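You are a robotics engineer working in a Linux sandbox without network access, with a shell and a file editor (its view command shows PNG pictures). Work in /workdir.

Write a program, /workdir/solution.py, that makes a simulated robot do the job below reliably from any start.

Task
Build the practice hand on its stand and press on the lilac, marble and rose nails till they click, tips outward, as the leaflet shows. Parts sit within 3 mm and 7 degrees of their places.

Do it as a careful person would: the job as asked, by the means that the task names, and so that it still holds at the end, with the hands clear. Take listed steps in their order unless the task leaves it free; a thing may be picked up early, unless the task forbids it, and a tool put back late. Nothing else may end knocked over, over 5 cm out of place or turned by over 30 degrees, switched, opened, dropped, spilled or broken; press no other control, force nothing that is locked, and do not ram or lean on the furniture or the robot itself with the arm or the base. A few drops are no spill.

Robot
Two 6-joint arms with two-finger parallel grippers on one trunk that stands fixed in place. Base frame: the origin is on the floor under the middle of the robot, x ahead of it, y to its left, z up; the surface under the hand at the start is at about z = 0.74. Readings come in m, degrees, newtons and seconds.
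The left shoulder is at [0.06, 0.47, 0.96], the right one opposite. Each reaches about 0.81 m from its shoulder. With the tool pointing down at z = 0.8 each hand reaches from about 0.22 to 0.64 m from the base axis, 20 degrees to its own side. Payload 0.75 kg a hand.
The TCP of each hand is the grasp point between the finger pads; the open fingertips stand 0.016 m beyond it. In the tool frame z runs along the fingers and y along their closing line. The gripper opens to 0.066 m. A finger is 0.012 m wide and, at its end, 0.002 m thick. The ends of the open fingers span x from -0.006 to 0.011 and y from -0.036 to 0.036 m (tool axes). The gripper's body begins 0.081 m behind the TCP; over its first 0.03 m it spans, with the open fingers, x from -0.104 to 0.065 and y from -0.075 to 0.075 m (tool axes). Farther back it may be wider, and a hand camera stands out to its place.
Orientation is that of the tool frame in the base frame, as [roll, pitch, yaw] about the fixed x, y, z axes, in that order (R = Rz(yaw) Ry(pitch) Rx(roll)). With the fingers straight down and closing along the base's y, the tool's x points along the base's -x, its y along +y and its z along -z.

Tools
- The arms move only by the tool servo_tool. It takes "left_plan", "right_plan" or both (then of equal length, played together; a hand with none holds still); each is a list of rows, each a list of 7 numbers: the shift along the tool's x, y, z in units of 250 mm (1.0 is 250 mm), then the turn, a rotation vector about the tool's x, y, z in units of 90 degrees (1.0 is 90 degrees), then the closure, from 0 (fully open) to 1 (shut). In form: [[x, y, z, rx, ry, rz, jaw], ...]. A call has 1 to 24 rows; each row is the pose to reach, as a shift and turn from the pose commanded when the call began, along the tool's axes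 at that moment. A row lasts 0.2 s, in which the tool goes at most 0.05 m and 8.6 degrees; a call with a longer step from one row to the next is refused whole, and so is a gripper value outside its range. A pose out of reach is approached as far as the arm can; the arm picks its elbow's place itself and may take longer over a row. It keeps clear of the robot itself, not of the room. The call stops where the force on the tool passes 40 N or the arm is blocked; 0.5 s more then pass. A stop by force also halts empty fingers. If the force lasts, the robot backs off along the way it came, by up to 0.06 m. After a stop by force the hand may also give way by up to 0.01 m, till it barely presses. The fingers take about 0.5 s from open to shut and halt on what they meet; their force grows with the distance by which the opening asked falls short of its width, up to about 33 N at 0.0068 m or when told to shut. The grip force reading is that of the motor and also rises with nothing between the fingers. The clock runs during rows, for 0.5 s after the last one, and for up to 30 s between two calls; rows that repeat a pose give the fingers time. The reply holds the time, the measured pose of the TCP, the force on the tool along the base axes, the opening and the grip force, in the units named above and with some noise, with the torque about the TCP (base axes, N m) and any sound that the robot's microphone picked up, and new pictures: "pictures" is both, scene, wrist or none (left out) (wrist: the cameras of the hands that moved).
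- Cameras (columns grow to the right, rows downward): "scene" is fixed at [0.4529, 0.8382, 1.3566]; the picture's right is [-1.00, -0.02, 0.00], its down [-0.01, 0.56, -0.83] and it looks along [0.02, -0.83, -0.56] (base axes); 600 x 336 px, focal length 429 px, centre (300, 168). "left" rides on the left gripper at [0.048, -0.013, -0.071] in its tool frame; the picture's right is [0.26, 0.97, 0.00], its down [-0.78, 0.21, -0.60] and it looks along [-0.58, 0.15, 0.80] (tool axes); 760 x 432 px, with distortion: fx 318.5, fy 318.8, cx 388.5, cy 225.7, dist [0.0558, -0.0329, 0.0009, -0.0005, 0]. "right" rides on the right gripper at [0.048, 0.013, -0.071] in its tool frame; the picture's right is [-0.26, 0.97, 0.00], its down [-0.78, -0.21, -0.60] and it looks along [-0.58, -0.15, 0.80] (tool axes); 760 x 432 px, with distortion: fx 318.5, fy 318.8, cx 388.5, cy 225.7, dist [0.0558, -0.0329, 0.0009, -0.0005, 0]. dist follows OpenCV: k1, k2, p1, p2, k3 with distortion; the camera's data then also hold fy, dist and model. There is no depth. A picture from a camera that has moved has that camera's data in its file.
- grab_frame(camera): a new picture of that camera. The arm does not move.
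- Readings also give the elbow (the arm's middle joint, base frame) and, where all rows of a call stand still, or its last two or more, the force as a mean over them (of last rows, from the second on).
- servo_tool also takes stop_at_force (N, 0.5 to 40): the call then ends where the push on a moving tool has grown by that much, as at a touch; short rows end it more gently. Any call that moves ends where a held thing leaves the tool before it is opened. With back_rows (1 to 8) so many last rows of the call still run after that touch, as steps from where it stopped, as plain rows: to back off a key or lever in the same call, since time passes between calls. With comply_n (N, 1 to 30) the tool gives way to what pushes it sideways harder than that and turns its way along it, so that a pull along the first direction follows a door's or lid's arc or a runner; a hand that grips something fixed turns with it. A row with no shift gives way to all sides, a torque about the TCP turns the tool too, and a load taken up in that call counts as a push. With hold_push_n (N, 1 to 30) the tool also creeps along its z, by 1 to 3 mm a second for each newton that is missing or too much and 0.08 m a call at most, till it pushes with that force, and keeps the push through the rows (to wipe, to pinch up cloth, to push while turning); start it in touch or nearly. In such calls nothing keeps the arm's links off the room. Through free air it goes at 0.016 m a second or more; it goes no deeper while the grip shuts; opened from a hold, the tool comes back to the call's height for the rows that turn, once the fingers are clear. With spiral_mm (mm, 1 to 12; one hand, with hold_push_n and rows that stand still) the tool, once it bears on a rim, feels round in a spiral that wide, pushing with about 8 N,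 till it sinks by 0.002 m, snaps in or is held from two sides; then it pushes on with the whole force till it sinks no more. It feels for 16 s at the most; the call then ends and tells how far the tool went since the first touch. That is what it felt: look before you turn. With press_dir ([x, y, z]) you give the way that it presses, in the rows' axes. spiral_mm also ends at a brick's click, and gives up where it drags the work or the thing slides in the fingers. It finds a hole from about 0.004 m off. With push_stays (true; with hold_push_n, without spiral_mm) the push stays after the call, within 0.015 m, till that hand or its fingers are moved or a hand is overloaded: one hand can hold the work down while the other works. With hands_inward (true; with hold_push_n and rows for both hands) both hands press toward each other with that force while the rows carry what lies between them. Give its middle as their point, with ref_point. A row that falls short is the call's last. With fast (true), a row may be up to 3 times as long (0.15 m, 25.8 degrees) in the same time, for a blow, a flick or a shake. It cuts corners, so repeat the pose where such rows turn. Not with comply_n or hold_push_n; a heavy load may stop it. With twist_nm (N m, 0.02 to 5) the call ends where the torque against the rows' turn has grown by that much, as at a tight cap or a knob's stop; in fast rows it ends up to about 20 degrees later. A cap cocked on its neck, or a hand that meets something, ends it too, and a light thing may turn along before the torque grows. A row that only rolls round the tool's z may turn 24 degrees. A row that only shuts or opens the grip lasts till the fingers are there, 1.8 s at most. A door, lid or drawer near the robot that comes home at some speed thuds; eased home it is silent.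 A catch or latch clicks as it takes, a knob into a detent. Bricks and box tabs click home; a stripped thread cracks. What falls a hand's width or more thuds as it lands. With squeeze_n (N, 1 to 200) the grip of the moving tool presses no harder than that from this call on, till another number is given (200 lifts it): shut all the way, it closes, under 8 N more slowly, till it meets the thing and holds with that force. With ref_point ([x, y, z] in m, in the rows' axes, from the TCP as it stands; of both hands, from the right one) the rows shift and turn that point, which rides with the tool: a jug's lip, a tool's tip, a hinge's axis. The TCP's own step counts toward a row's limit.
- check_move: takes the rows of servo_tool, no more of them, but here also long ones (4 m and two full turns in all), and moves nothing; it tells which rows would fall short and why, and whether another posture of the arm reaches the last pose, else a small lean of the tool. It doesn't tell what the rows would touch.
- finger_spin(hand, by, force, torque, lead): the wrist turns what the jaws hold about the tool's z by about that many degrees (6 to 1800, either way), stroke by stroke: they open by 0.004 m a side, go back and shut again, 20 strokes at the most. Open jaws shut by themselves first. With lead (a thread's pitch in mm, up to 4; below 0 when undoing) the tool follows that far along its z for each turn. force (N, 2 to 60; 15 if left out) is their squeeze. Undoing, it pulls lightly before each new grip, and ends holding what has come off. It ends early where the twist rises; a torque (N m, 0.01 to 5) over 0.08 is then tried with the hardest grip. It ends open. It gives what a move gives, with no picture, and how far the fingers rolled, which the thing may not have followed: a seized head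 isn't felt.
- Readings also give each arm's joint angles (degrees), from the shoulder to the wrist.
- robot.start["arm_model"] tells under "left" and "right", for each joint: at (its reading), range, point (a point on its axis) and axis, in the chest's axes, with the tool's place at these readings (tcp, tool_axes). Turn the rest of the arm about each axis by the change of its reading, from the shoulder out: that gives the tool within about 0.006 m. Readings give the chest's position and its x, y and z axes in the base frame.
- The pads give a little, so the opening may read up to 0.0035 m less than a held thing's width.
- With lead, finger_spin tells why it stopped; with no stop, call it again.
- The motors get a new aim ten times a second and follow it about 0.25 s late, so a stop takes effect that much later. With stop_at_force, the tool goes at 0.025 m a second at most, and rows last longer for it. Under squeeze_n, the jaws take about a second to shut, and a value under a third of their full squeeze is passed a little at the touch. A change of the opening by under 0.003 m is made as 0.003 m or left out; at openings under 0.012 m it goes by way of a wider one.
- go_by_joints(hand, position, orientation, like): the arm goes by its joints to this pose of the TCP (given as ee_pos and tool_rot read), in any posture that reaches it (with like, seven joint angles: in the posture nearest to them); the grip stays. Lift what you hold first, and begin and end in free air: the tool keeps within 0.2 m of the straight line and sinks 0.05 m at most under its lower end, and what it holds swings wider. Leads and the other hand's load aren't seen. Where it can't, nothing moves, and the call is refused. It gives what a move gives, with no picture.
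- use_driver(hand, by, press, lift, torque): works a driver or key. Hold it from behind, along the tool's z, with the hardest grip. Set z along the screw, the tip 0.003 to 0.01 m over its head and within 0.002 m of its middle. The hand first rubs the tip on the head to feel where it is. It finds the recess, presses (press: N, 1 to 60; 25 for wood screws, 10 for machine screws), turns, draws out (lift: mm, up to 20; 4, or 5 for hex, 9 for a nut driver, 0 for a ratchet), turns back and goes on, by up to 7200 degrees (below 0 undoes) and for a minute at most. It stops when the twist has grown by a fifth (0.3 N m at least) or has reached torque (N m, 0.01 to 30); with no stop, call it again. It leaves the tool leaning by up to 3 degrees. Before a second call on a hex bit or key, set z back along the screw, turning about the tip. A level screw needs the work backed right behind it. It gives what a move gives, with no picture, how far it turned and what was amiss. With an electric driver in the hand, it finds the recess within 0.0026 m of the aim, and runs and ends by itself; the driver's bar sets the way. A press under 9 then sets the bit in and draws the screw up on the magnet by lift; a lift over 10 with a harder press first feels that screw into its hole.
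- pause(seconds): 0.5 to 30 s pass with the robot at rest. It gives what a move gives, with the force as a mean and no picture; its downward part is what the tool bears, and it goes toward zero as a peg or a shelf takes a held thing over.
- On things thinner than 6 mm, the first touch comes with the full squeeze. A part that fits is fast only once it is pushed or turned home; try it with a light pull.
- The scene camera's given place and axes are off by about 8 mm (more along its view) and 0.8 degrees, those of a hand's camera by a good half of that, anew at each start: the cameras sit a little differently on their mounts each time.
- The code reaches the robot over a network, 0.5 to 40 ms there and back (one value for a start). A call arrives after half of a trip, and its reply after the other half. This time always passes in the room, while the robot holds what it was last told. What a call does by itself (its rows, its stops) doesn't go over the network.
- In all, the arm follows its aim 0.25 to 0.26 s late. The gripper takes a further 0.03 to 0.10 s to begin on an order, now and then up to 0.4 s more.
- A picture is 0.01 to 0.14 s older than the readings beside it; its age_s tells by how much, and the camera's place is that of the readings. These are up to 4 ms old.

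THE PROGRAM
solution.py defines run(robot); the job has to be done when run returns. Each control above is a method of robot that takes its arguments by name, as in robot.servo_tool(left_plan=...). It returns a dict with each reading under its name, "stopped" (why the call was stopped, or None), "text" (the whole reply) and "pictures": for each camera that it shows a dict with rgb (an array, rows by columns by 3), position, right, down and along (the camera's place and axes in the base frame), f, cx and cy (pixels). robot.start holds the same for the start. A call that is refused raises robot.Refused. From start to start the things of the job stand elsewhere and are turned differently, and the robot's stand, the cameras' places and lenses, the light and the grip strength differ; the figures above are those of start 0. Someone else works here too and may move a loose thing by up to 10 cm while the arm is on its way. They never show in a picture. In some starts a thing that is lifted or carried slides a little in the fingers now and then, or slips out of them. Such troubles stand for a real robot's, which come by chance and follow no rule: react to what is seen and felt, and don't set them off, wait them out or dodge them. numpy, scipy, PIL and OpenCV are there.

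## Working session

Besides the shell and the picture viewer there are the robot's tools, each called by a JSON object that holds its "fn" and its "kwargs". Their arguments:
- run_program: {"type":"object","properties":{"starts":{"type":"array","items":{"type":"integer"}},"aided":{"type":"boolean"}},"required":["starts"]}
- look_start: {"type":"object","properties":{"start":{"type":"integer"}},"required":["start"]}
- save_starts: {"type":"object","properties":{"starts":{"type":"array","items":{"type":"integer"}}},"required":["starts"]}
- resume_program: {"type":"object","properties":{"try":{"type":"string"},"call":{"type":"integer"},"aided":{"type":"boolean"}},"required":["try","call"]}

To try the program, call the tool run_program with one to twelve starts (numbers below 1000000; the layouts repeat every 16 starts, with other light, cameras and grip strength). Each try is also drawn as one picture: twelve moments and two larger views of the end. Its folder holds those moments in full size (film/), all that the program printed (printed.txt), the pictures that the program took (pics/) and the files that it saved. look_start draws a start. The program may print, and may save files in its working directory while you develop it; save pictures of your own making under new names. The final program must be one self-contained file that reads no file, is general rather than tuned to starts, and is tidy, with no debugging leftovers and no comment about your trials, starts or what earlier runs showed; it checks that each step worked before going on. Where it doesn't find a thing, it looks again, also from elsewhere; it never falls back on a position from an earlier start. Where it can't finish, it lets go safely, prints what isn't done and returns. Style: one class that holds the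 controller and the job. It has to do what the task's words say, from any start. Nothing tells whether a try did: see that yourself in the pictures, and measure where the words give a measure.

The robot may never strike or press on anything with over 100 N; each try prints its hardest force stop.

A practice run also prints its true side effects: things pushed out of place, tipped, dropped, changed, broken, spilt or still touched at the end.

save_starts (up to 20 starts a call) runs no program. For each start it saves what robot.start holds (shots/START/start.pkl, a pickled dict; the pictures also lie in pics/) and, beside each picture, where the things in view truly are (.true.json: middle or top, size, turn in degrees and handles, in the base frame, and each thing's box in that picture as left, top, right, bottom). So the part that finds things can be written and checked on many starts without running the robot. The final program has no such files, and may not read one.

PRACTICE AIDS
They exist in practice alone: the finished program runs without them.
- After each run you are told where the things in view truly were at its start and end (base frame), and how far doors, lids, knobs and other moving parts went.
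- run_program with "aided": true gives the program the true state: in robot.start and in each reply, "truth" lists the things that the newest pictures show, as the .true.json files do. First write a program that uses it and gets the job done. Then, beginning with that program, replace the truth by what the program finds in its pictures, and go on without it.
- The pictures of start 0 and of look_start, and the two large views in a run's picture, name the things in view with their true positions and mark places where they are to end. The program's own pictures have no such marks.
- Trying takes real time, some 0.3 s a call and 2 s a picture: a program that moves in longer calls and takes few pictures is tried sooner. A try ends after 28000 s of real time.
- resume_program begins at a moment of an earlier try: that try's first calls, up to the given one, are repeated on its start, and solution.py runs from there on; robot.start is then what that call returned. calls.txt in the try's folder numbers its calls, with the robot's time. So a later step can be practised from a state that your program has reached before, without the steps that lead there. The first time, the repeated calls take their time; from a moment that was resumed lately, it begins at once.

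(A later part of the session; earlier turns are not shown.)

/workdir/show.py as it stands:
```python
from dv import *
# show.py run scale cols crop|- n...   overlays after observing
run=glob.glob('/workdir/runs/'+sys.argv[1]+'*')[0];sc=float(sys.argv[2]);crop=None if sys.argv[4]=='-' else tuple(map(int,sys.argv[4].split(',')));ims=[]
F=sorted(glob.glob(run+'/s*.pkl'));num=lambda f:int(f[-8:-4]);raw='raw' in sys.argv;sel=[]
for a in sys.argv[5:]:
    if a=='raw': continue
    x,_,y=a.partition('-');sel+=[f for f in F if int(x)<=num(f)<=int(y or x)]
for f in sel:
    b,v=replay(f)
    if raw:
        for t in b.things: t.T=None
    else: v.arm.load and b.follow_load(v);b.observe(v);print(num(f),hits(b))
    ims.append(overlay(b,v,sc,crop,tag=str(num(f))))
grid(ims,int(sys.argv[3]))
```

{"fn": "run_program", "kwargs": {"starts": [80,81,82,83,84,85,86,87,88,89,92,95], "aided": true}}

```text
start 80: the program ran to its end; ended at 1738 s after 859 calls; force stops 0; side effects: none; picture: runs/066_start80/film.png
truly, at the start (base frame, m): hand stand middle [0.452, 0.057, 0.759], turned -85.0 degrees; purple cradle bar middle [0.325, 0.247, 0.756], turned 74.0 degrees; practice palm middle [0.491, 0.302, 0.758], turned -57.0 degrees; long practice finger middle [0.432, -0.09, 0.754], turned -90.0 degrees; practice thumb middle [0.446, -0.13, 0.755], turned -90.0 degrees; medium practice finger middle [0.437, -0.17, 0.754], turned -90.0 degrees; short practice finger middle [0.445, -0.21, 0.754], turned -90.0 degrees; medium practice finger middle [0.402, -0.284, 0.748], turned 91.0 degrees; marble nail middle [0.322, -0.09, 0.76], turned -90.0 degrees; lilac nail middle [0.322, -0.13, 0.76], turned -90.0 degrees; rose nail middle [0.322, -0.17,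 0.76], turned -90.0 degrees; marble nail middle [0.322, -0.21, 0.76], turned -90.0 degrees; lilac nail middle [0.322, -0.25, 0.76], turned -90.0 degrees; finger board middle [0.395, -0.17, 0.749], turned -90.0 degrees; palm board middle [0.416, 0.277, 0.743], turned -89.0 degrees
truly, at the end (base frame, m): hand stand middle [0.457, 0.061, 0.759], turned -83.0 degrees; purple cradle bar middle [0.39, 0.063, 0.76], turned -83.0 degrees; practice palm middle [0.483, 0.069, 0.776], turned -83.0 degrees; long practice finger middle [0.387, 0.049, 0.775], turned -77.0 degrees; practice thumb middle [0.461, 0.01, 0.775], turned -31.0 degrees; medium practice finger middle [0.403, 0.023, 0.775], turned -63.0 degrees; short practice finger middle [0.4, 0.103, 0.775], turned -102.0 degrees; medium practice finger middle [0.389, 0.076, 0.775], turned -88.0 degrees; marble nail middle [0.341, 0.038, 0.78], turned -77.0 degrees; lilac nail middle [0.365, 0.004, 0.78], turned -61.0 degrees; rose nail middle [0.444, -0.018, 0.78], turned -29.0 degrees; marble nail middle [0.347, 0.075, 0.78], turned -90.0 degrees; lilac nail middle [0.367, 0.11, 0.781], turned -101.0 degrees; palm board middle [0.416, 0.277, 0.743], turned -89.0 degrees; finger board middle [0.395, -0.171, 0.749], turned -90.0 degrees
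little finger: the short finger is not where it was
little nail: the jaws did not close on the lilac nail as they should
thumb nail: the thumb nail does not sit in its place
The hand is built and all five nails have clicked.

start 81: the program ran to its end; ended at 1671 s after 848 calls; force stops 0; side effects: none; picture: runs/066_start81/film.png
truly, at the start (base frame, m): hand stand middle [0.483, 0.049, 0.759], turned -92.0 degrees; purple cradle bar middle [0.336, 0.3, 0.755], turned -45.0 degrees; practice palm middle [0.515, 0.258, 0.758], turned -154.0 degrees; long practice finger middle [0.585, -0.119, 0.748], turned 170.0 degrees; practice thumb middle [0.496, -0.13, 0.755], turned -90.0 degrees; medium practice finger middle [0.487, -0.17, 0.754], turned -90.0 degrees; short practice finger middle [0.495, -0.21, 0.754], turned -90.0 degrees; medium practice finger middle [0.47, -0.302, 0.748], turned 121.0 degrees; marble nail middle [0.372, -0.09, 0.76], turned -90.0 degrees; lilac nail middle [0.372, -0.13, 0.76], turned -90.0 degrees; rose nail middle [0.372, -0.17, 0.76], turned -90.0 degrees; marble nail middle [0.372, -0.21, 0.76], turned -90.0 degrees; lilac nail middle [0.372, -0.25, 0.76], turned -90.0 degrees; finger board middle [0.445, -0.17, 0.749], turned -90.0 degrees; palm board middle [0.46, 0.275, 0.743], turned -90.0 degrees
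truly, at the end (base frame, m): hand stand middle [0.491, 0.044, 0.759], turned -92.0 degrees; purple cradle bar middle [0.425, 0.056, 0.76], turned -93.0 degrees; practice palm middle [0.519, 0.047, 0.776], turned -92.0 degrees; long practice finger middle [0.42, 0.042, 0.775], turned -86.0 degrees; practice thumb middle [0.486, -0.008, 0.775], turned -41.0 degrees; medium practice finger middle [0.432, 0.014, 0.775], turned -71.0 degrees; short practice finger middle [0.441, 0.095, 0.775], turned -113.0 degrees; medium practice finger middle [0.426, 0.071, 0.775], turned -100.0 degrees; marble nail middle [0.374, 0.038, 0.78], turned -87.0 degrees; lilac nail middle [0.393, 0.001, 0.78], turned -70.0 degrees; rose nail middle [0.464, -0.033, 0.78], turned -41.0 degrees; marble nail middle [0.384, 0.078, 0.78], turned -101.0 degrees; lilac nail middle [0.41, 0.108, 0.781], turned -113.0 degrees; palm board middle [0.46, 0.275, 0.743], turned -90.0 degrees; finger board middle [0.445, -0.17, 0.749], turned -90.0 degrees
cradle bar: the cradle bar slipped out
little finger: the little finger does not sit in its place
The hand is built and all five nails have clicked.

start 82: the program ran to its end; ended at 1750 s after 856 calls; force stops 1, the hardest at 40 N; side effects: none; picture: runs/066_start82/film.png
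truly, at the start (base frame, m): hand stand middle [0.55, 0.071, 0.759], turned -92.0 degrees; purple cradle bar middle [0.384, 0.28, 0.753], turned -105.0 degrees; practice palm middle [0.539, 0.275, 0.758], turned 76.0 degrees; long practice finger middle [0.517, -0.045, 0.748], turned 148.0 degrees; practice thumb middle [0.546, -0.13, 0.755], turned -90.0 degrees; medium practice finger middle [0.537, -0.17, 0.754], turned -90.0 degrees; short practice finger middle [0.652, -0.221, 0.748], turned 4.0 degrees; medium practice finger middle [0.524, -0.209, 0.754], turned -77.0 degrees; marble nail middle [0.422, -0.09, 0.76], turned -90.0 degrees; lilac nail middle [0.422, -0.13, 0.76], turned -90.0 degrees; rose nail middle [0.422, -0.17, 0.76], turned -90.0 degrees; marble nail middle [0.422, -0.21, 0.76], turned -90.0 degrees; lilac nail middle [0.422, -0.25, 0.76], turned -90.0 degrees; finger board middle [0.495, -0.17, 0.749], turned -90.0 degrees; palm board middle [0.52, 0.303, 0.743], turned -108.0 degrees
truly, at the end (base frame, m): hand stand middle [0.514, 0.094, 0.759], turned -90.0 degrees; purple cradle bar middle [0.448, 0.105, 0.76], turned -90.0 degrees; practice palm middle [0.541, 0.098, 0.776], turned -90.0 degrees; long practice finger middle [0.443, 0.089, 0.775], turned -83.0 degrees; practice thumb middle [0.512, 0.042, 0.775], turned -38.0 degrees; medium practice finger middle [0.456, 0.063, 0.775], turned -69.0 degrees; short practice finger middle [0.463, 0.143, 0.775], turned -111.0 degrees; medium practice finger middle [0.449, 0.118, 0.775], turned -97.0 degrees; marble nail middle [0.397, 0.084, 0.78], turned -84.0 degrees; lilac nail middle [0.417, 0.048, 0.78], turned -71.0 degrees; rose nail middle [0.491, 0.016, 0.78], turned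 -39.0 degrees; marble nail middle [0.408, 0.123, 0.78], turned -100.0 degrees; lilac nail middle [0.432, 0.155, 0.781], turned -110.0 degrees; palm board middle [0.52, 0.303, 0.743], turned -108.0 degrees; finger board middle [0.496, -0.165, 0.749], turned -90.0 degrees
cradle bar: the stand is not where it was
middle finger: the long finger is not where it was
middle finger: the long finger is not where it was
thumb nail: the right hand was stopped
The hand is built and all five nails have clicked.

start 83: the program ran to its end; ended at 1666 s after 826 calls; force stops 0; side effects: none; picture: runs/066_start83/film.png
truly, at the start (base frame, m): hand stand middle [0.476, 0.068, 0.759], turned -87.0 degrees; purple cradle bar middle [0.286, 0.204, 0.754], turned 105.0 degrees; practice palm middle [0.493, 0.277, 0.758], turned -16.0 degrees; long practice finger middle [0.432, -0.09, 0.754], turned -90.0 degrees; practice thumb middle [0.446, -0.13, 0.755], turned -90.0 degrees; medium practice finger middle [0.437, -0.17, 0.754], turned -90.0 degrees; short practice finger middle [0.45, -0.211, 0.754], turned 77.0 degrees; medium practice finger middle [0.433, -0.299, 0.749], turned -53.0 degrees; marble nail middle [0.322, -0.09, 0.76], turned -90.0 degrees; lilac nail middle [0.322, -0.13, 0.76], turned -90.0 degrees; rose nail middle [0.322, -0.17, 0.76], turned -90.0 degrees; marble nail middle [0.322, -0.21, 0.76], turned -90.0 degrees; lilac nail middle [0.322, -0.25, 0.76], turned -90.0 degrees; finger board middle [0.395, -0.17, 0.749], turned -90.0 degrees; palm board middle [0.41, 0.275, 0.743], turned -90.0 degrees
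truly, at the end (base frame, m): hand stand middle [0.476, 0.068, 0.759], turned -87.0 degrees; purple cradle bar middle [0.409, 0.074, 0.76], turned -86.0 degrees; practice palm middle [0.503, 0.075, 0.776], turned -86.0 degrees; long practice finger middle [0.406, 0.058, 0.775], turned -79.0 degrees; practice thumb middle [0.477, 0.017, 0.775], turned -34.0 degrees; medium practice finger middle [0.419, 0.034, 0.775], turned -67.0 degrees; short practice finger middle [0.423, 0.114, 0.775], turned -107.0 degrees; medium practice finger middle [0.409, 0.088, 0.775], turned -92.0 degrees; marble nail middle [0.36, 0.049, 0.78], turned -81.0 degrees; lilac nail middle [0.381, 0.017, 0.78], turned -67.0 degrees; rose nail middle [0.459, -0.01, 0.78], turned -36.0 degrees; marble nail middle [0.368, 0.089, 0.78], turned -93.0 degrees; lilac nail middle [0.39, 0.124, 0.781], turned -106.0 degrees; palm board middle [0.41, 0.275, 0.743], turned -90.0 degrees; finger board middle [0.395, -0.17, 0.749], turned -90.0 degrees
little nail: the little nail does not sit in its place
The hand is built and all five nails have clicked.

start 84: the program ran to its end; ended at 1016 s after 418 calls; force stops 0; side effects: hand rest on the floor; picture: runs/066_start84/film.png
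truly, at the start (base frame, m): hand stand middle [0.533, 0.052, 0.759], turned -87.0 degrees; purple cradle bar middle [0.383, 0.266, 0.754], turned 125.0 degrees; practice palm middle [0.591, 0.284, 0.758], turned 144.0 degrees; long practice finger middle [0.501, -0.07, 0.754], turned -90.0 degrees; practice thumb middle [0.546, -0.13, 0.755], turned -90.0 degrees; medium practice finger middle [0.627, -0.169, 0.749], turned 83.0 degrees; short practice finger middle [0.545, -0.21, 0.754], turned -90.0 degrees; medium practice finger middle [0.54, -0.301, 0.748], turned -118.0 degrees; marble nail middle [0.422, -0.09, 0.76], turned -90.0 degrees; lilac nail middle [0.422, -0.13, 0.76], turned -90.0 degrees; rose nail middle [0.422, -0.17, 0.76], turned -90.0 degrees; marble nail middle [0.422, -0.21, 0.76], turned -90.0 degrees; lilac nail middle [0.422, -0.25, 0.76], turned -90.0 degrees; finger board middle [0.495, -0.17, 0.749], turned -90.0 degrees; palm board middle [0.511, 0.281, 0.743], turned -87.0 degrees
truly, at the end (base frame, m): hand stand middle [0.508, 0.068, 0.759], turned -86.0 degrees; purple cradle bar middle [0.165, -0.4, 0.019], turned -160.0 degrees; practice palm middle [0.547, 0.075, 0.784], turned -84.0 degrees; long practice finger middle [0.501, -0.07, 0.754], turned -90.0 degrees; practice thumb middle [0.546, -0.13, 0.755], turned -90.0 degrees; medium practice finger middle [0.627, -0.169, 0.749], turned 83.0 degrees; short practice finger middle [0.545, -0.21, 0.754], turned -90.0 degrees; medium practice finger middle [0.457, 0.058, 0.805], turned -78.0 degrees; marble nail middle [0.422, -0.09, 0.76], turned -90.0 degrees; lilac nail middle [0.422, -0.13, 0.76], turned -90.0 degrees; rose nail middle [0.422, -0.17, 0.76],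 turned -90.0 degrees; palm board middle [0.511, 0.281, 0.743], turned -87.0 degrees; finger board middle [0.495, -0.17, 0.749], turned -90.0 degrees
cradle bar: the stand is not where it was
cradle bar: the cradle bar did not go in
cradle bar: the cradle bar did not go in
middle finger: the middle finger does not sit in its place
no cradle bar is to be seen
Not done: cradle bar, middle finger, index finger, ring finger, little finger, thumb, middle nail, ring nail, index nail, little nail, thumb nail

start 85: the program ran to its end; ended at 1805 s after 890 calls; force stops 0; side effects: none; picture: runs/066_start85/film.png
truly, at the start (base frame, m): hand stand middle [0.472, 0.053, 0.759], turned -84.0 degrees; purple cradle bar middle [0.317, 0.277, 0.756], turned -96.0 degrees; practice palm middle [0.453, 0.287, 0.758], turned 58.0 degrees; long practice finger middle [0.398, -0.089, 0.754], turned -88.0 degrees; practice thumb middle [0.532, -0.146, 0.749], turned 133.0 degrees; medium practice finger middle [0.437, -0.17, 0.754], turned -90.0 degrees; short practice finger middle [0.445, -0.21, 0.754], turned -90.0 degrees; medium practice finger middle [0.396, -0.266, 0.754], turned -113.0 degrees; marble nail middle [0.322, -0.09, 0.76], turned -90.0 degrees; lilac nail middle [0.322, -0.13, 0.76], turned -90.0 degrees; rose nail middle [0.322, -0.17, 0.76], turned -90.0 degrees; marble nail middle [0.322, -0.21, 0.76], turned -90.0 degrees; lilac nail middle [0.322, -0.25, 0.76], turned -90.0 degrees; finger board middle [0.395, -0.17, 0.749], turned -90.0 degrees; palm board middle [0.394, 0.268, 0.743], turned -96.0 degrees
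truly, at the end (base frame, m): hand stand middle [0.471, 0.054, 0.759], turned -85.0 degrees; purple cradle bar middle [0.405, 0.059, 0.76], turned -85.0 degrees; practice palm middle [0.498, 0.061, 0.776], turned -85.0 degrees; long practice finger middle [0.402, 0.043, 0.775], turned -78.0 degrees; practice thumb middle [0.474, 0.002, 0.775], turned -32.0 degrees; medium practice finger middle [0.403, 0.073, 0.775], turned -93.0 degrees; short practice finger middle [0.416, 0.099, 0.775], turned -107.0 degrees; medium practice finger middle [0.417, 0.018, 0.775], turned -64.0 degrees; marble nail middle [0.357, 0.033, 0.78], turned -78.0 degrees; lilac nail middle [0.379, 0.0, 0.78], turned -64.0 degrees; rose nail middle [0.456, -0.026, 0.78], turned -34.0 degrees; marble nail middle [0.361, 0.076, 0.78], turned -92.0 degrees; lilac nail middle [0.384, 0.109, 0.781], turned -105.0 degrees; palm board middle [0.394, 0.268, 0.743], turned -96.0 degrees; finger board middle [0.395, -0.17, 0.749], turned -90.0 degrees
ring nail: the right hand does not get to its place
ring nail: the ring nail does not sit in its place
thumb nail: the thumb nail does not sit in its place
The hand is built and all five nails have clicked.

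start 86: the program ran to its end; ended at 4252 s after 1596 calls; force stops 0; side effects: none; picture: runs/066_start86/film.png
truly, at the start (base frame, m): hand stand middle [0.487, 0.004, 0.759], turned -88.0 degrees; purple cradle bar middle [0.325, 0.189, 0.755], turned 63.0 degrees; practice palm middle [0.485, 0.228, 0.758], turned 16.0 degrees; long practice finger middle [0.482, -0.14, 0.754], turned -90.0 degrees; practice thumb middle [0.496, -0.18, 0.755], turned -90.0 degrees; medium practice finger middle [0.487, -0.22, 0.754], turned -90.0 degrees; short practice finger middle [0.495, -0.26, 0.754], turned -90.0 degrees; medium practice finger middle [0.457, -0.32, 0.754], turned -88.0 degrees; marble nail middle [0.372, -0.14, 0.76], turned -90.0 degrees; lilac nail middle [0.372, -0.18, 0.76], turned -90.0 degrees; rose nail middle [0.372, -0.22, 0.76], turned -90.0 degrees; marble nail middle [0.372, -0.26, 0.76], turned -90.0 degrees; lilac nail middle [0.372, -0.3, 0.76], turned -90.0 degrees; finger board middle [0.445, -0.22, 0.749], turned -90.0 degrees; palm board middle [0.449, 0.218, 0.743], turned -90.0 degrees
truly, at the end (base frame, m): hand stand middle [0.463, 0.029, 0.759], turned -89.0 degrees; purple cradle bar middle [0.396, 0.037, 0.76], turned -89.0 degrees; practice palm middle [0.49, 0.034, 0.776], turned -89.0 degrees; long practice finger middle [0.392, 0.025, 0.775], turned -85.0 degrees; practice thumb middle [0.461, -0.024, 0.775], turned -35.0 degrees; medium practice finger middle [0.404, -0.005, 0.775], turned -66.0 degrees; short practice finger middle [0.41, 0.077, 0.775], turned -108.0 degrees; medium practice finger middle [0.397, 0.051, 0.775], turned -94.0 degrees; marble nail middle [0.346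, 0.021, 0.78], turned -85.0 degrees; lilac nail middle [0.366, -0.022, 0.78], turned -66.0 degrees; marble nail middle [0.355, 0.054, 0.78], turned -93.0 degrees; lilac nail middle [0.378, 0.087, 0.781], turned -108.0 degrees; palm board middle [0.449, 0.218, 0.743], turned -90.0 degrees; finger board middle [0.445, -0.22, 0.749], turned -90.0 degrees
thumb nail: the thumb nail does not sit in its place
thumb nail: the rose nail cannot be gripped as it lies
thumb nail: the rose nail cannot be gripped as it lies
thumb nail: the rose nail cannot be gripped as it lies
thumb nail: the rose nail cannot be gripped as it lies
thumb nail: the rose nail cannot be gripped as it lies
thumb nail: the rose nail cannot be gripped as it lies
thumb nail: the rose nail cannot be gripped as it lies
thumb nail: the rose nail cannot be gripped as it lies
thumb nail: the rose nail cannot be gripped as it lies
thumb nail: the rose nail cannot be gripped as it lies
thumb nail: the rose nail cannot be gripped as it lies
the thumb nail could not be put in place
Not done: thumb nail

start 87: the program ran to its end; ended at 1559 s after 774 calls; force stops 0; side effects: none; picture: runs/066_start87/film.png
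truly, at the start (base frame, m): hand stand middle [0.456, 0.076, 0.759], turned -84.0 degrees; purple cradle bar middle [0.347, 0.28, 0.756], turned -87.0 degrees; practice palm middle [0.491, 0.284, 0.758], turned -37.0 degrees; long practice finger middle [0.364, -0.12, 0.754], turned 173.0 degrees; practice thumb middle [0.499, -0.067, 0.754], turned 107.0 degrees; medium practice finger middle [0.437, -0.17, 0.754], turned -90.0 degrees; short practice finger middle [0.445, -0.21, 0.754], turned -90.0 degrees; medium practice finger middle [0.434, -0.31, 0.75], turned -162.0 degrees; marble nail middle [0.322, -0.09, 0.76], turned -90.0 degrees; lilac nail middle [0.322, -0.13, 0.76], turned -90.0 degrees; rose nail middle [0.322, -0.17, 0.76], turned -90.0 degrees; marble nail middle [0.322, -0.21, 0.76], turned -90.0 degrees; lilac nail middle [0.322, -0.25, 0.76], turned -90.0 degrees; finger board middle [0.395, -0.17, 0.749], turned -90.0 degrees; palm board middle [0.425, 0.283, 0.743], turned -87.0 degrees; leaflet middle [0.748, 0.166, 0.873], turned -80.0 degrees
truly, at the end (base frame, m): hand stand middle [0.456, 0.076, 0.759], turned -85.0 degrees; purple cradle bar middle [0.39, 0.08, 0.76], turned -85.0 degrees; practice palm middle [0.483, 0.083, 0.776], turned -85.0 degrees; long practice finger middle [0.387, 0.065, 0.775], turned -77.0 degrees; practice thumb middle [0.457, 0.024, 0.775], turned -34.0 degrees; medium practice finger middle [0.388, 0.095, 0.775], turned -93.0 degrees; short practice finger middle [0.401, 0.12, 0.775], turned -104.0 degrees; medium practice finger middle [0.401, 0.038, 0.775], turned -62.0 degrees; marble nail middle [0.341, 0.054, 0.78], turned -78.0 degrees; lilac nail middle [0.364, 0.019, 0.78], turned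 -63.0 degrees; rose nail middle [0.438, -0.003, 0.78], turned -33.0 degrees; marble nail middle [0.347, 0.097, 0.78], turned -90.0 degrees; lilac nail middle [0.368, 0.128, 0.781], turned -104.0 degrees; palm board middle [0.425, 0.283, 0.743], turned -87.0 degrees; finger board middle [0.395, -0.17, 0.749], turned -90.0 degrees
cradle bar: the cradle bar is not where it was
The hand is built and all five nails have clicked.

start 88: the program ran to its end; ended at 1925 s after 911 calls; force stops 0; side effects: none; picture: runs/066_start88/film.png
truly, at the start (base frame, m): hand stand middle [0.479, 0.049, 0.759], turned -87.0 degrees; purple cradle bar middle [0.317, 0.262, 0.756], turned 88.0 degrees; practice palm middle [0.465, 0.234, 0.758], turned 90.0 degrees; long practice finger middle [0.535, -0.165, 0.748], turned -146.0 degrees; practice thumb middle [0.446, -0.13, 0.755], turned -90.0 degrees; medium practice finger middle [0.437, -0.17, 0.754], turned -90.0 degrees; short practice finger middle [0.445, -0.21, 0.754], turned -90.0 degrees; medium practice finger middle [0.411, -0.292, 0.752], turned 49.0 degrees; marble nail middle [0.322, -0.09, 0.76], turned -90.0 degrees; lilac nail middle [0.322, -0.13, 0.76], turned -90.0 degrees; rose nail middle [0.322, -0.17, 0.76], turned -90.0 degrees; marble nail middle [0.322, -0.21, 0.76], turned -90.0 degrees; lilac nail middle [0.322, -0.25, 0.76], turned -90.0 degrees; palm board middle [0.428, 0.248, 0.743], turned -89.0 degrees; finger board middle [0.395, -0.17, 0.749], turned -90.0 degrees
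truly, at the end (base frame, m): hand stand middle [0.481, 0.052, 0.759], turned -87.0 degrees; purple cradle bar middle [0.414, 0.058, 0.76], turned -87.0 degrees; practice palm middle [0.508, 0.057, 0.776], turned -87.0 degrees; long practice finger middle [0.41, 0.044, 0.775], turned -80.0 degrees; practice thumb middle [0.48, -0.001, 0.775], turned -37.0 degrees; medium practice finger middle [0.415, 0.072, 0.775], turned -94.0 degrees; short practice finger middle [0.428, 0.097, 0.775], turned -108.0 degrees; medium practice finger middle [0.424, 0.018, 0.775], turned -68.0 degrees; marble nail middle [0.364, 0.036, 0.78], turned -81.0 degrees; lilac nail middle [0.385, 0.002, 0.78], turned -68.0 degrees; rose nail middle [0.46, -0.027, 0.78], turned -33.0 degrees; marble nail middle [0.373, 0.075, 0.78], turned -92.0 degrees; lilac nail middle [0.396, 0.108, 0.781], turned -109.0 degrees; palm board middle [0.428, 0.248, 0.743], turned -89.0 degrees; finger board middle [0.395, -0.17, 0.749], turned -90.0 degrees
ring nail: the marble nail is not where it was
little nail: the jaws did not close on the lilac nail as they should
Not done: middle finger, thumb

start 89: the program ran to its end; ended at 1521 s after 768 calls; force stops 0; side effects: none; picture: runs/066_start89/film.png
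truly, at the start (base frame, m): hand stand middle [0.499, 0.011, 0.759], turned -82.0 degrees; purple cradle bar middle [0.334, 0.222, 0.756], turned -131.0 degrees; practice palm middle [0.502, 0.222, 0.758], turned 3.0 degrees; long practice finger middle [0.482, -0.14, 0.754], turned -90.0 degrees; practice thumb middle [0.496, -0.18, 0.755], turned -90.0 degrees; medium practice finger middle [0.58, -0.246, 0.748], turned 31.0 degrees; short practice finger middle [0.495, -0.26, 0.754], turned -90.0 degrees; medium practice finger middle [0.487, -0.3, 0.754], turned -90.0 degrees; marble nail middle [0.372, -0.14, 0.76], turned -90.0 degrees; lilac nail middle [0.372, -0.18, 0.76], turned -90.0 degrees; rose nail middle [0.372, -0.22, 0.76], turned -90.0 degrees; marble nail middle [0.372, -0.26, 0.76], turned -90.0 degrees; lilac nail middle [0.372, -0.3, 0.76], turned -90.0 degrees; finger board middle [0.445, -0.22, 0.749], turned -90.0 degrees; palm board middle [0.425, 0.225, 0.743], turned -97.0 degrees; leaflet middle [0.752, 0.053, 0.873], turned -96.0 degrees
truly, at the end (base frame, m): hand stand middle [0.456, 0.036, 0.759], turned -82.0 degrees; purple cradle bar middle [0.39, 0.037, 0.76], turned -82.0 degrees; practice palm middle [0.483, 0.043, 0.776], turned -82.0 degrees; long practice finger middle [0.387, 0.022, 0.775], turned -77.0 degrees; practice thumb middle [0.461, -0.016, 0.775], turned -31.0 degrees; medium practice finger middle [0.389, 0.05, 0.775], turned -89.0 degrees; short practice finger middle [0.4, 0.076, 0.775], turned -103.0 degrees; medium practice finger middle [0.403, -0.003, 0.775], turned -62.0 degrees; marble nail middle [0.342, 0.012, 0.78], turned -77.0 degrees; lilac nail middle [0.366, -0.023, 0.78], turned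 -66.0 degrees; rose nail middle [0.444, -0.044, 0.78], turned -31.0 degrees; marble nail middle [0.347, 0.049, 0.78], turned -89.0 degrees; lilac nail middle [0.367, 0.084, 0.781], turned -99.0 degrees; palm board middle [0.424, 0.227, 0.743], turned -96.0 degrees; finger board middle [0.445, -0.22, 0.749], turned -90.0 degrees
The hand is built and all five nails have clicked.

start 92: the program ran to its end; ended at 1450 s after 701 calls; force stops 0; side effects: none; picture: runs/066_start92/film.png
truly, at the start (base frame, m): hand stand middle [0.522, 0.018, 0.759], turned 86.0 degrees; purple cradle bar middle [0.352, 0.161, 0.756], turned 8.0 degrees; practice palm middle [0.508, 0.237, 0.758], turned -86.0 degrees; long practice finger middle [0.411, -0.179, 0.754], turned -1.0 degrees; practice thumb middle [0.541, -0.145, 0.755], turned -123.0 degrees; medium practice finger middle [0.487, -0.22, 0.754], turned -90.0 degrees; short practice finger middle [0.495, -0.26, 0.754], turned -90.0 degrees; medium practice finger middle [0.442, -0.357, 0.748], turned 71.0 degrees; marble nail middle [0.372, -0.14, 0.76], turned -90.0 degrees; lilac nail middle [0.372, -0.18, 0.76], turned -90.0 degrees; rose nail middle [0.372, -0.22, 0.76], turned -90.0 degrees; marble nail middle [0.372, -0.26, 0.76], turned -90.0 degrees; lilac nail middle [0.372, -0.3, 0.76], turned -90.0 degrees; palm board middle [0.441, 0.219, 0.743], turned -87.0 degrees; finger board middle [0.445, -0.22, 0.749], turned -90.0 degrees
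truly, at the end (base frame, m): hand stand middle [0.382, -0.011, 0.759], turned 81.0 degrees; purple cradle bar middle [0.445, -0.032, 0.76], turned 80.0 degrees; practice palm middle [0.354, -0.011, 0.776], turned 80.0 degrees; long practice finger middle [0.452, -0.019, 0.775], turned 87.0 degrees; practice thumb middle [0.393, 0.039, 0.775], turned 132.0 degrees; medium practice finger middle [0.444, 0.011, 0.775], turned 103.0 degrees; short practice finger middle [0.423, -0.068, 0.775], turned 58.0 degrees; medium practice finger middle [0.442, -0.047, 0.775], turned 72.0 degrees; marble nail middle [0.482, -0.06, 0.78], turned 76.0 degrees; lilac nail middle [0.452, -0.086, 0.781], turned 58.0 degrees; rose nail middle [0.418, 0.061, 0.78], turned 133.0 degrees; marble nail middle [0.498, -0.022, 0.78], turned 86.0 degrees; lilac nail middle [0.485, 0.021, 0.78], turned 102.0 degrees; finger board middle [0.442, -0.228, 0.749], turned -90.0 degrees; palm board middle [0.441, 0.219, 0.743], turned -87.0 degrees
The hand is built and all five nails have clicked.

start 95: the program ran to its end; ended at 677 s after 260 calls; force stops 0; side effects: none; picture: runs/066_start95/film.png
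truly, at the start (base frame, m): hand stand middle [0.479, 0.081, 0.759], turned -93.0 degrees; purple cradle bar middle [0.37, 0.303, 0.756], turned -90.0 degrees; practice palm middle [0.482, 0.302, 0.758], turned -90.0 degrees; long practice finger middle [0.482, -0.09, 0.754], turned -90.0 degrees; practice thumb middle [0.496, -0.13, 0.755], turned -90.0 degrees; medium practice finger middle [0.487, -0.17, 0.754], turned -90.0 degrees; short practice finger middle [0.588, -0.223, 0.748], turned -57.0 degrees; medium practice finger middle [0.487, -0.25, 0.754], turned -90.0 degrees; marble nail middle [0.372, -0.09, 0.76], turned -90.0 degrees; lilac nail middle [0.372, -0.13, 0.76], turned -90.0 degrees; rose nail middle [0.372, -0.17, 0.76], turned -90.0 degrees; marble nail middle [0.372, -0.21, 0.76], turned -90.0 degrees; lilac nail middle [0.372, -0.25, 0.76], turned -90.0 degrees; finger board middle [0.445, -0.17, 0.749], turned -90.0 degrees; palm board middle [0.448, 0.302, 0.743], turned -90.0 degrees; leaflet middle [0.752, 0.121, 0.873], turned -82.0 degrees
truly, at the end (base frame, m): hand stand middle [0.484, 0.073, 0.759], turned -92.0 degrees; purple cradle bar middle [0.418, 0.085, 0.76], turned -93.0 degrees; practice palm middle [0.511, 0.076, 0.776], turned -93.0 degrees; long practice finger middle [0.482, -0.09, 0.754], turned -90.0 degrees; practice thumb middle [0.496, -0.13, 0.755], turned -90.0 degrees; medium practice finger middle [0.487, -0.17, 0.754], turned -90.0 degrees; short practice finger middle [0.588, -0.223, 0.748], turned -57.0 degrees; medium practice finger middle [0.487, -0.25, 0.754], turned -90.0 degrees; marble nail middle [0.372, -0.09, 0.76], turned -90.0 degrees; lilac nail middle [0.372, -0.13, 0.76], turned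 -90.0 degrees; rose nail middle [0.372, -0.17, 0.76], turned -90.0 degrees; marble nail middle [0.372, -0.21, 0.76], turned -90.0 degrees; lilac nail middle [0.372, -0.25, 0.76], turned -90.0 degrees; palm board middle [0.448, 0.302, 0.743], turned -90.0 degrees; finger board middle [0.445, -0.17, 0.749], turned -90.0 degrees
no long finger is to be seen
Not done: middle finger, index finger, ring finger, little finger, thumb, middle nail, ring nail, index nail, little nail, thumb nail
```

```bash
cd /workdir && cat lg.py | head -20; grep -v "  press\|aligned" runs/066_start95/log.txt | cut -c1-220 | sed -n '1,3p;24,45p'
```

```text
import sys,glob,re
# lg.py RUN [start] [from] [to] : brief log;  'all' shows looks in full
a=[x for x in sys.argv[1:] if x not in('all','mid')];full='all' in sys.argv;mid='mid' in sys.argv
for d in sorted(glob.glob('/workdir/runs/%s*'%a[0])):
    print('#####',d.split('/')[-1]);lo,hi=(int(a[1]),int(a[2])) if len(a)>2 else (0,99999)
    last=None
    for l in open(d+'/log.txt'):
        l=l.rstrip()
        try: n=int(l[:4])
        except: continue
        if not lo<=n<=hi: continue
        if 'out of reach, appr' in l:
            if last is not None and n-last<45: last=n;continue
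            last=n;l=l[:11]+'>> '+l.split('>>')[1].split()[0]+' '+l.split('(row')[1][:80]
        if full: print(l[:260])
        elif mid:
            if '  press ' not in l: print(re.sub(r'look (.) .*?( \| off|$)',r'look \1\2',l)[:150])
        elif re.search(r'!!|>>|shift|set_aside|SLIDE|NUDGE|pass_over',l) and 'heard: snap' not in l: print(l[:130])
    if len(a)<3:
        L=open(d+'/log.txt').read().splitlines();print(L[-1][:60]);print(open(d+'/printed.txt').read().splitlines()[-1][:150])
  43  214s edge 0.269 stand 3,-1,-0|-0|t0/0  cradle 1,-1,-3|-0|t7/0  palm LOST  long finger LOST  medium 2,80,1|-0|t0/0  medium 2,-0,0|-0|t0/0  short  2,-1,-0|-0|t0/0  thumb 2,-0,0|-0|t0/0  marble 2,1,1|-1|t0/0  marble 1
  43  214s == cradle bar failures 0
  45  225s   look l stan:0.81/1.3 crad:0.77/0.8 medi:0.77/1.1 shor:0.82/0.4 thum:0.77/0.9 
 100  389s review
 102  394s   look l stan:0.82/0.8 crad:0.76/1.0 palm:0.86/0.2 medi:0.59/0.8 medi:0.68/0.5 shor:0.77/1.1 thum:0.77/0.9  | off [-0.1  0.2  0.9 -0.8 -0.8 -1. ]
 102  394s == DONE cradle bar [-0.   0.3  0.3 -0.2 -0.2 -0.7]
 102  394s == palm failures 0
 102  395s shift [0. 0. 0.]
 102  395s grasp palm left cost 4 lean 24 at [485.8 306.9 744.8] 
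 105  402s   look l stan:0.79/0.3 palm:0.85/0.9 
 107  407s   look l palm:0.85/0.8 
 113  413s   width 55.199999999999996 [ 0.1  0.1 -1.   0.6  0.2  0.1]
 113  413s present
 115  417s   look l palm:0.88/0.3 
 117  425s   look l stan:0.84/0.2 palm:0.87/0.3  | off [ 1.1  2.  38.   0.7 -0.2 -0.2]
 119  431s   look l stan:0.84/0.2 palm:0.86/0.3  | off [-1.9  0.2 16.1 -0.4  0.5  0.4]
 125  444s   look l stan:0.84/0.2 palm:0.87/0.3  | off [ 0.4  0.5 12.5 -1.1  0.1 -0.1]
 127  450s   look l stan:0.85/0.2 palm:0.87/0.3  | off [-0.8 -0.3 10.1 -0.5  0.2  0.1]
 133  462s   look l stan:0.84/0.2 palm:0.86/0.3  | off [ 0.7  1.3 12.7 -1.  -0.3 -0.1]
 135  467s   look l stan:0.85/0.2 palm:0.86/0.3  | off [-0.9 -0.5 10.2 -0.3  0.3  0.2]
 147  489s   look l stan:0.85/0.2 palm:0.86/0.3  | off [-0.1  1.2 11.9 -2.4  0.  -0.4]
 149  494s   look l stan:0.86/0.2 palm:0.86/0.3  | off [-0.9 -0.2  7.1  2.3 -0.2  0.4]
 164  523s   look l stan:0.85/0.2 palm:0.86/0.3  | off [-0.4  0.1  6.4  2.  -0.2  0.1]
 166  528s   look l stan:0.71/0.3 palm:0.86/0.3  | off [-0.5  0.1  4.3 -0.6 -0.1 -0. ]
 168  533s   look l stan:0.74/0.3 palm:0.86/0.3  | off [-0.5 -0.2  3.1 -2.4  0.3 -0.1]
```

```bash
cd /workdir && ls runs/066_start95/s0*.pkl | sed 's/.*s0//;s/.pkl//' | tr '\n' ' '; sed -n 205,250p src/b2_pictures.py
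```

```text
003 006 009 011 014 017 020 023 025 028 031 034 037 039 042 045 048 050 052 054 056 058 060 070 072 074 082 087 091 095 100 102 105 107 115 117 119 125 127 133 135 147 149 164 166 168 170 174 177 180 182 184 186 188 190 193 195 197 200 202 204 208 210 212 215 217 220 223 225 227 229 231 233 236 238 240 243 245 247 250 252 254 257 259     return Bag(twists=twists, H=H, pull=pull.ravel(), hits=hits, rims=rims, score=score)


def stencil(body, tone, yaw, grid, cells):
    """A body seen from above on a grid: +1 where it has the tone, and as much below 0 in a band around that."""
    mask = np.zeros((2 * cells + 1,) * 2, np.uint8)
    for corners in (c for c, own in zip(body.corners, body.tones) if own == tone):
        hull = cv2.convexHull((apply(spin('z', yaw), corners - body.centre)[:, :2] / grid + cells).astype(np.float32))
        cv2.fillConvexPoly(mask, np.round(hull * 8).astype(np.int32), 1, shift=3)
    mask = cv2.erode(mask, np.ones((2, 2), np.uint8)) if mask.sum() > 60 else mask
    band = cv2.dilate(mask, np.ones((9, 9), np.uint8)) - cv2.dilate(mask, np.ones((3, 3), np.uint8))
    return (mask / mask.sum() - band / band.sum()).astype(np.float32)


def candidates(view, camera, scene, kind, most, leaflet):
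    """Poses on the table at which a picture looks like a thing of this kind, leaving out what the scene explains."""
    body, grid = kind.body, kind.grid * MM
    height = TABLE + kind.lies[0] * MM
    xs, ys = np.arange(0.2, 0.78, grid), np.arange(-0.52, 0.52, grid)
    rays = apply(inv(camera), np.stack(np.broadcast_arrays(xs[None], ys[:, None], height + body.centre[2]), -1))
    pixels = project(view, rays)
    free = in_frame(view, pixels) & (norm(rays, axis=2) < 0.5)
    if leaflet is not None:
        free &= (xs[None] < leaflet[0] + 0.03) | (np.abs(ys[:, None] - leaflet[1]) > 0.26)
    depth, met = first_met(scene, rays[free])
    free[free] = depth > 0.995
    layers = [(tone, share, ((sample(view.maps[tone], pixels) - 0.5) * free).astype(np.float32)) for tone, share in kind.tones]
    rows, columns = np.nonzero(cv2.blur(layers[0][2], (5, 5)) > 0.25)
    if not len(rows):
        return []
    cells = int(body.radius / grid) + 5
    y0, x0 = max(rows.min() - cells, 0), max(columns.min() - cells, 0)
    window = np.s_[y0:rows.max() + cells, x0:columns.max() + cells]
    yaws = np.arange(0, 360, kind.yaw_step)
    scores = np.array([sum(share * cv2.filter2D(layer[window], -1, stencil(body, tone, yaw, grid, cells),
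                                                borderType=cv2.BORDER_CONSTANT) for tone, share, layer in layers) for yaw in yaws])
    best, found = scores.max(0), []
    while len(found) < most and best.max() > kind.likeness:
        row, column = np.unravel_index(best.argmax(), best.shape)
        T = pose((xs[x0 + column], ys[y0 + row], height)) @ spin('z', yaws[scores[:, row, column].argmax()])
        found.append(T @ pose(-body.centre * (1, 1, 0)))
        cv2.circle(best, (int(column), int(row)), int(0.7 * body.radius / grid), 0, -1)
    return found


def nail_shading(view, T):
```

```bash
cd /workdir && grep "edge" runs/066_start95/log.txt | cut -c1-400; python3 show.py 066_start95 0.62 3 - 3 6 9 11 14 186 188 190 204 
```

```text
  43  214s edge 0.269 stand 3,-1,-0|-0|t0/0  cradle 1,-1,-3|-0|t7/0  palm LOST  long finger LOST  medium 2,80,1|-0|t0/0  medium 2,-0,0|-0|t0/0  short  2,-1,-0|-0|t0/0  thumb 2,-0,0|-0|t0/0  marble 2,1,1|-1|t0/0  marble 1,0,1|-2|t0/0  lilac  1,0,1|-2|t0/0  lilac  2,1,1|-1|t0/0  rose n 1,0,1|-1|t0/0
3 
6 stan:0.60/0.1 medi:0.81/0.6 shor:0.79/1.1 marb:0.85/1.0
9 medi:0.65/0.9 medi:0.88/1.0 shor:0.79/1.1 thum:0.82/1.0
11 medi:0.72/1.1 medi:0.85/1.1 shor:0.76/0.6 thum:0.84/1.1 marb:0.56/1.0 marb:0.83/1.0 lila:0.86/1.0 lila:0.74/1.0 rose:0.75/1.0
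14 medi:0.80/1.1 medi:0.88/1.0 shor:0.82/0.9 thum:0.85/0.9 marb:0.88/1.0 lila:0.85/1.0 rose:0.85/1.0
186 stan:0.83/0.3 crad:0.79/0.5 palm:0.83/0.7
188 
190 stan:0.86/0.7 crad:0.85/1.0 palm:0.79/0.9 marb:0.79/0.7 lila:0.87/0.5 rose:0.87/0.5
204 stan:0.87/0.4 palm:0.79/0.8 medi:0.84/0.5 medi:0.81/0.4 shor:0.71/0.2 thum:0.80/0.6
```

View /workdir/v/a.png

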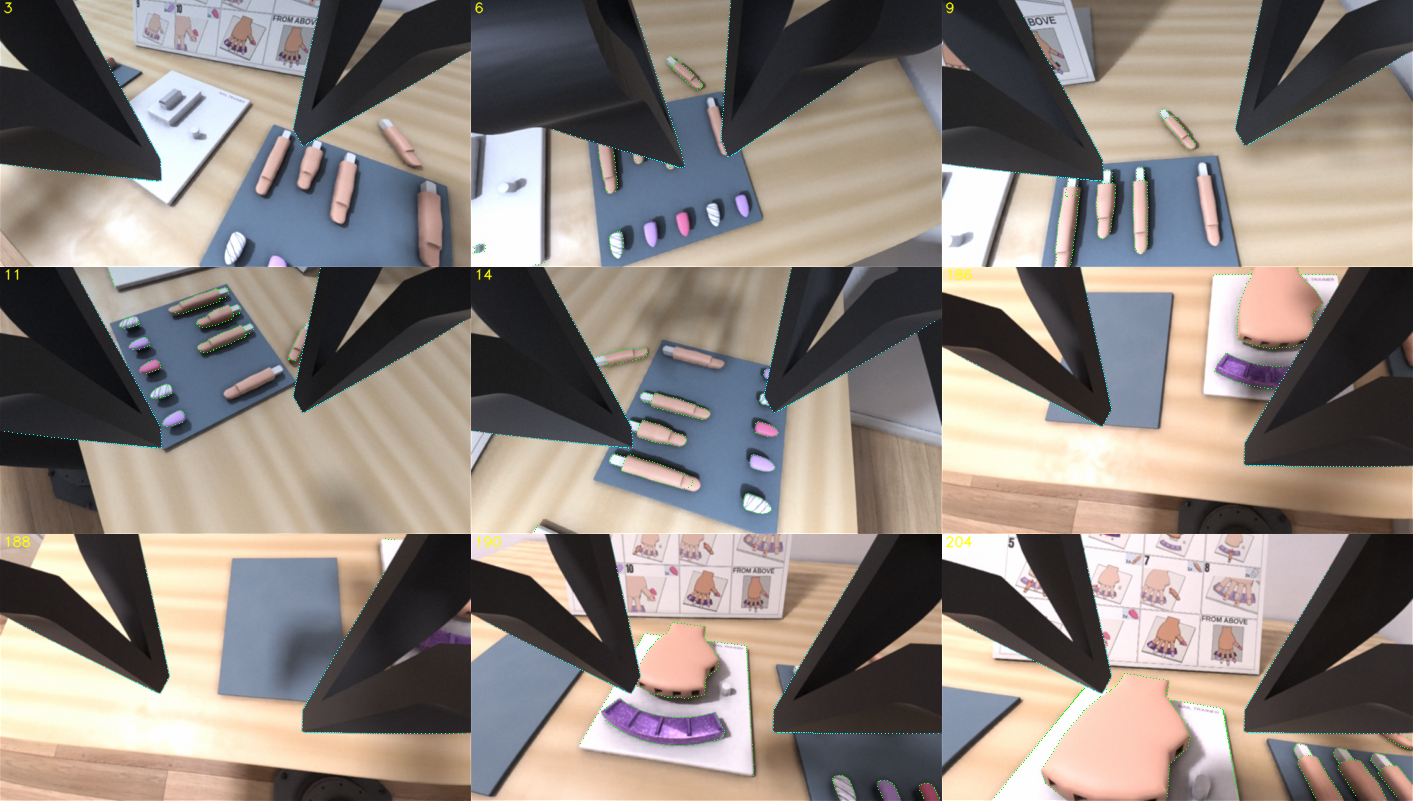

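```bash
cd /workdir && python3 lg.py 066_start84 40 330 mid | grep -v "aligned" | cut -c1-120 | head -120
```

```text
##### 066_start84
  41  203s   width 13.7 [ 0.2 -0.3 -0.2  0.9  0.  -0. ]
  42  206s let_go
  45  209s review
  48  222s   look l
  48  226s grasp cradle bar left cost 1 lean 6 at [401.6 258.  737.5]
  50  233s   look l
  52  238s   look l
  60  244s   width 23.7 [ 0.5  0.1  0.2  0.  -0.4  0. ]
  60  244s present
  62  248s   look l
  65  259s   look l | off [ 0.2 -2.2 25.  -0.9 -0.1 -0.4]
  65  259s   !! in present the stand is not where it was
  65  259s recover
  66  261s review
  69  273s   look l
  69  273s == cradle bar failures 1
  69  273s present
  71  282s   look l
  74  296s   look l | off [-0.4 -1.5 25.8 -0.8  0.5  0.5]
  76  301s   look l | off [ 0.3 -0.4 10.5 -0.   0.   0.2]
  80  310s   look l | off [-2.1  1.   5.4  0.4 -0.4 -0.3]
  82  315s   look l | off [-1.9 -1.3  7.6 -0.3  0.4  0.3]
  92  330s   look l | off [ 1.3  1.6  5.7  0.6 -0.1 -0.1]
  94  335s   look l | off [-0.7 -1.2  5.7 -0.1  0.2 -0.1]
 101  350s   look l | off [ 3.4  2.1  5.4  0.4 -0.8  0.1]
 103  357s   look l | off [-2.7 -1.3  6.5 -0.5  0.8 -0. ]
 114  378s   look l | off [ 1.1  1.2  5.7  0.4 -0.8 -0. ]
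 116  384s   look l | off [-0.  -0.6 10.5 -0.   0.3 -0. ]
 117  386s   !! in slide_in the cradle bar did not go in
 117  386s recover
 118  389s review
 121  400s   look l
 121  400s == cradle bar failures 2
 121  400s present
 123  408s   look l
 126  419s   look l | off [ 1.2 -2.3 25.9 -0.7  0.2  0.9]
 128  428s   look l | off [-1.9  0.3 13.2  0.   0.6 -0.2]
 134  439s   look l | off [-4.7  0.6  4.3  0.2 -0.4  0. ]
 136  445s   look l | off [-1.4 -0.2  8.4 -0.2  0.4  0. ]
 143  459s   look l | off [ 2.1  1.3  4.4  0.4 -0.7  0.2]
 145  464s   look l | off [-0.7 -0.2  7.4 -0.3  0.5 -0.1]
 157  483s   look l | off [ 1.4  1.3  4.4  0.4 -0.7 -0.1]
 159  487s   look l | off [-1.2 -0.7  7.2 -0.3  0.4 -0.1]
 167  500s   look l | off [ 2.1  0.9  4.4  0.5 -0.6  0.1]
 169  505s   look l | off [-1.5 -0.5  8.4 -0.3  0.5 -0.3]
 170  507s   !! in slide_in the cradle bar did not go in
 170  507s recover
 171  509s set_aside
 171  511s put_down [388.3 242.9 745. ]
 176  524s let_go
 182  532s   look l
 182  532s review
 184  541s   look l
 184  541s == cradle bar failures 3
 184  543s shift [0. 0. 0.]
 184  545s grasp cradle bar left cost 0 lean 11 at [384.8 227.3 735.9]
 187  555s   look l
 189  561s   look l
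 196  566s   width 23.3 [ 0.8 -0.1 -0.5 -0.1 -0.9 -0. ]
 196  566s present
 198  572s   look l
 201  591s   look l | off [-0.6 -0.4 29.2 -0.5  1.  -0.3]
 203  602s   look l | off [ 1.6  0.2 13.2 -0.  -0.6  0.3]
 212  617s   look l | off [0.1 0.1 1.4 0.2 0.7 0.2]
 218  633s   look l | off [-0.4 -0.  -0.3  0.5 -0.3  0.1]
 218  633s let_go
 223  643s   look l | off [-1.1 -0.3 -0.1  0.2 -0.1 -0.4]
 223  643s == DONE cradle bar [-0.6 -0.3 -0.2  0.1 -0.1 -0.2]
 223  643s == palm failures 0
 223  644s shift [0. 0. 0.]
 223  644s grasp palm left cost 19 lean 7 at [610.2 269.4 741. ] relay
 226  651s   look l
 228  656s   look l
 234  661s   width 54.8 [-0.1 -0.  -0.1 -0.1  0.   0. ]
 234  661s put_down [458.9 270.7 753.7]
 237  668s let_go
 242  682s   look l
 242  682s grasp palm left cost 9 lean 31 at [510.7 269.  742.2]
 244  686s   look l
 246  691s   look l
 253  698s   width 55.9 [-0.1 -0.6  0.3 -0.6 -0.1 -0.1]
 253  698s present
 255  702s   look l
 258  716s   look l | off [ 4.3  1.6 33.3  0.4 -0.1 -0.6]
 260  722s   look l | off [ 0.6  2.1 22.1  0.7 -0.4  0.1]
 267  736s   look l | off [ 0.6  1.8 10.8  1.4  0.  -0.2]
 269  741s   look l | off [-0.6 -0.9 11.1  0.5 -0.   0.1]
 273  751s   look l | off [-0.8  0.9  8.1  0.6  0.2 -0.3]
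 275  758s   look l | off [-0.8  0.1  0.8 -1.6  0.3  0.2]
 277  764s   look l | off [-0.6  0.2 -0.8 -0.2  0.   0.1]
 277  764s let_go
 281  771s   look l | off [-0.2 -0.1 -1.   0.  -1.9 -0.8]
 281  771s == DONE palm [-0.1 -0.1 -0.2  0.1 -0.6 -0.6]
 281  771s == middle finger failures 0
 281  778s grasp long finger right cost 5 lean 30 at [ 575.3 -337.2  740.6]
 285  790s   look r
 287  796s   look r
 295  802s   width 15.5 [-0.   0.3  0.3  0.4 -0.  -0. ]
 295  802s present
 297  807s   look r
 300  823s   look r | off [ -7.1 -33.2  17.   -0.1   0.3   1.1]
 302  831s   look r | off [ -0.9 -21.8   4.4   0.1   0.4  -0. ]
 312  852s   look r | off [  0.3 -10.1  -1.6  -0.7  -0.3   0.2]
 314  862s   look r | off [-0.8 -7.2 -2.5 -1.3 -0.   0.3]
 316  874s   look r | off [ 1.6 -0.3 -0.9  0.5 -0.1  1. ]
 316  874s let_go
 321  896s   look r | off [ 1.6 -0.3 -0.9  0.5 -0.1  1. ]
 321  896s review
 323  909s   look r | off [ 1.6 -0.3 -0.9  0.5 -0.1  1. ]
 323  909s   !! in install the middle finger does not sit in its place
 323  909s recover
 323  909s review
 327  927s   look l | off [ 1.6 -0.3 -0.9  0.5 -0.1  1. ]
 327  927s review
 329  936s   look l | off [ 1.6 -0.3 -0.9  0.5 -0.1  1. ]
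 329  936s review
```

View /workdir/runs/066_start84/film.png

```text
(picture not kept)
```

```bash
cd /workdir && grep "edge" runs/066_start84/log.txt | cut -c1-330; python3 show.py 066_start84 0.8 3 100,60,700,400 285 287 297 300 302 312 316 321 323
```

```text
  29  181s edge 0.338 stand 13,-16,-0|-1|t0/0  cradle 17,-10,-6|-1|t7/5  palm 18,-14,-6|-1|t1/0  long f 48,-251,-7|-35|t11/0  medium 10,-18,1|-2|t3/2  medium finger LOST  short  8,-16,0|-1|t0/0  thumb 10,-15,1|-1|t0/0  marble 9,-12,1|-2|t0/0  marble 6,-14,1|-2|t0/0  lilac  8,-13,1|-2|t0/0  lilac  6,-14,2|-2|t1/0  rose n 8,-13,2|
285 long:0.68/1.0 medi:0.66/0.4 shor:0.79/0.8
287 long:0.63/0.9 shor:0.81/0.1
297 shor:0.79/0.1 long:0.76/0.8
300 stan:0.83/0.3 crad:0.81/0.7 palm:0.70/0.2 medi:0.77/0.4 shor:0.75/0.6 thum:0.71/1.0 marb:0.84/0.5 long:0.80/0.6
302 stan:0.83/0.3 crad:0.80/0.6 palm:0.75/0.2 shor:0.77/0.5 thum:0.66/0.8 marb:0.77/0.2 long:0.80/0.6
312 stan:0.86/0.3 crad:0.82/0.7 palm:0.67/0.2 shor:0.77/0.4 thum:0.60/0.8 long:0.79/0.5
316 stan:0.87/0.4 crad:0.79/0.8 palm:0.67/0.1 medi:0.55/0.3 shor:0.81/0.1 thum:0.58/1.0 long:0.80/0.6
321 stan:0.37/0.6 crad:0.00/0.6 palm:0.09/0.6 long:0.00/0.4 medi:0.76/0.8 shor:0.73/0.2 thum:0.75/1.0
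323 stan:0.79/0.2 crad:0.05/0.7 palm:0.15/0.4 long:0.00/0.7 medi:0.85/0.3 thum:0.84/1.1
```

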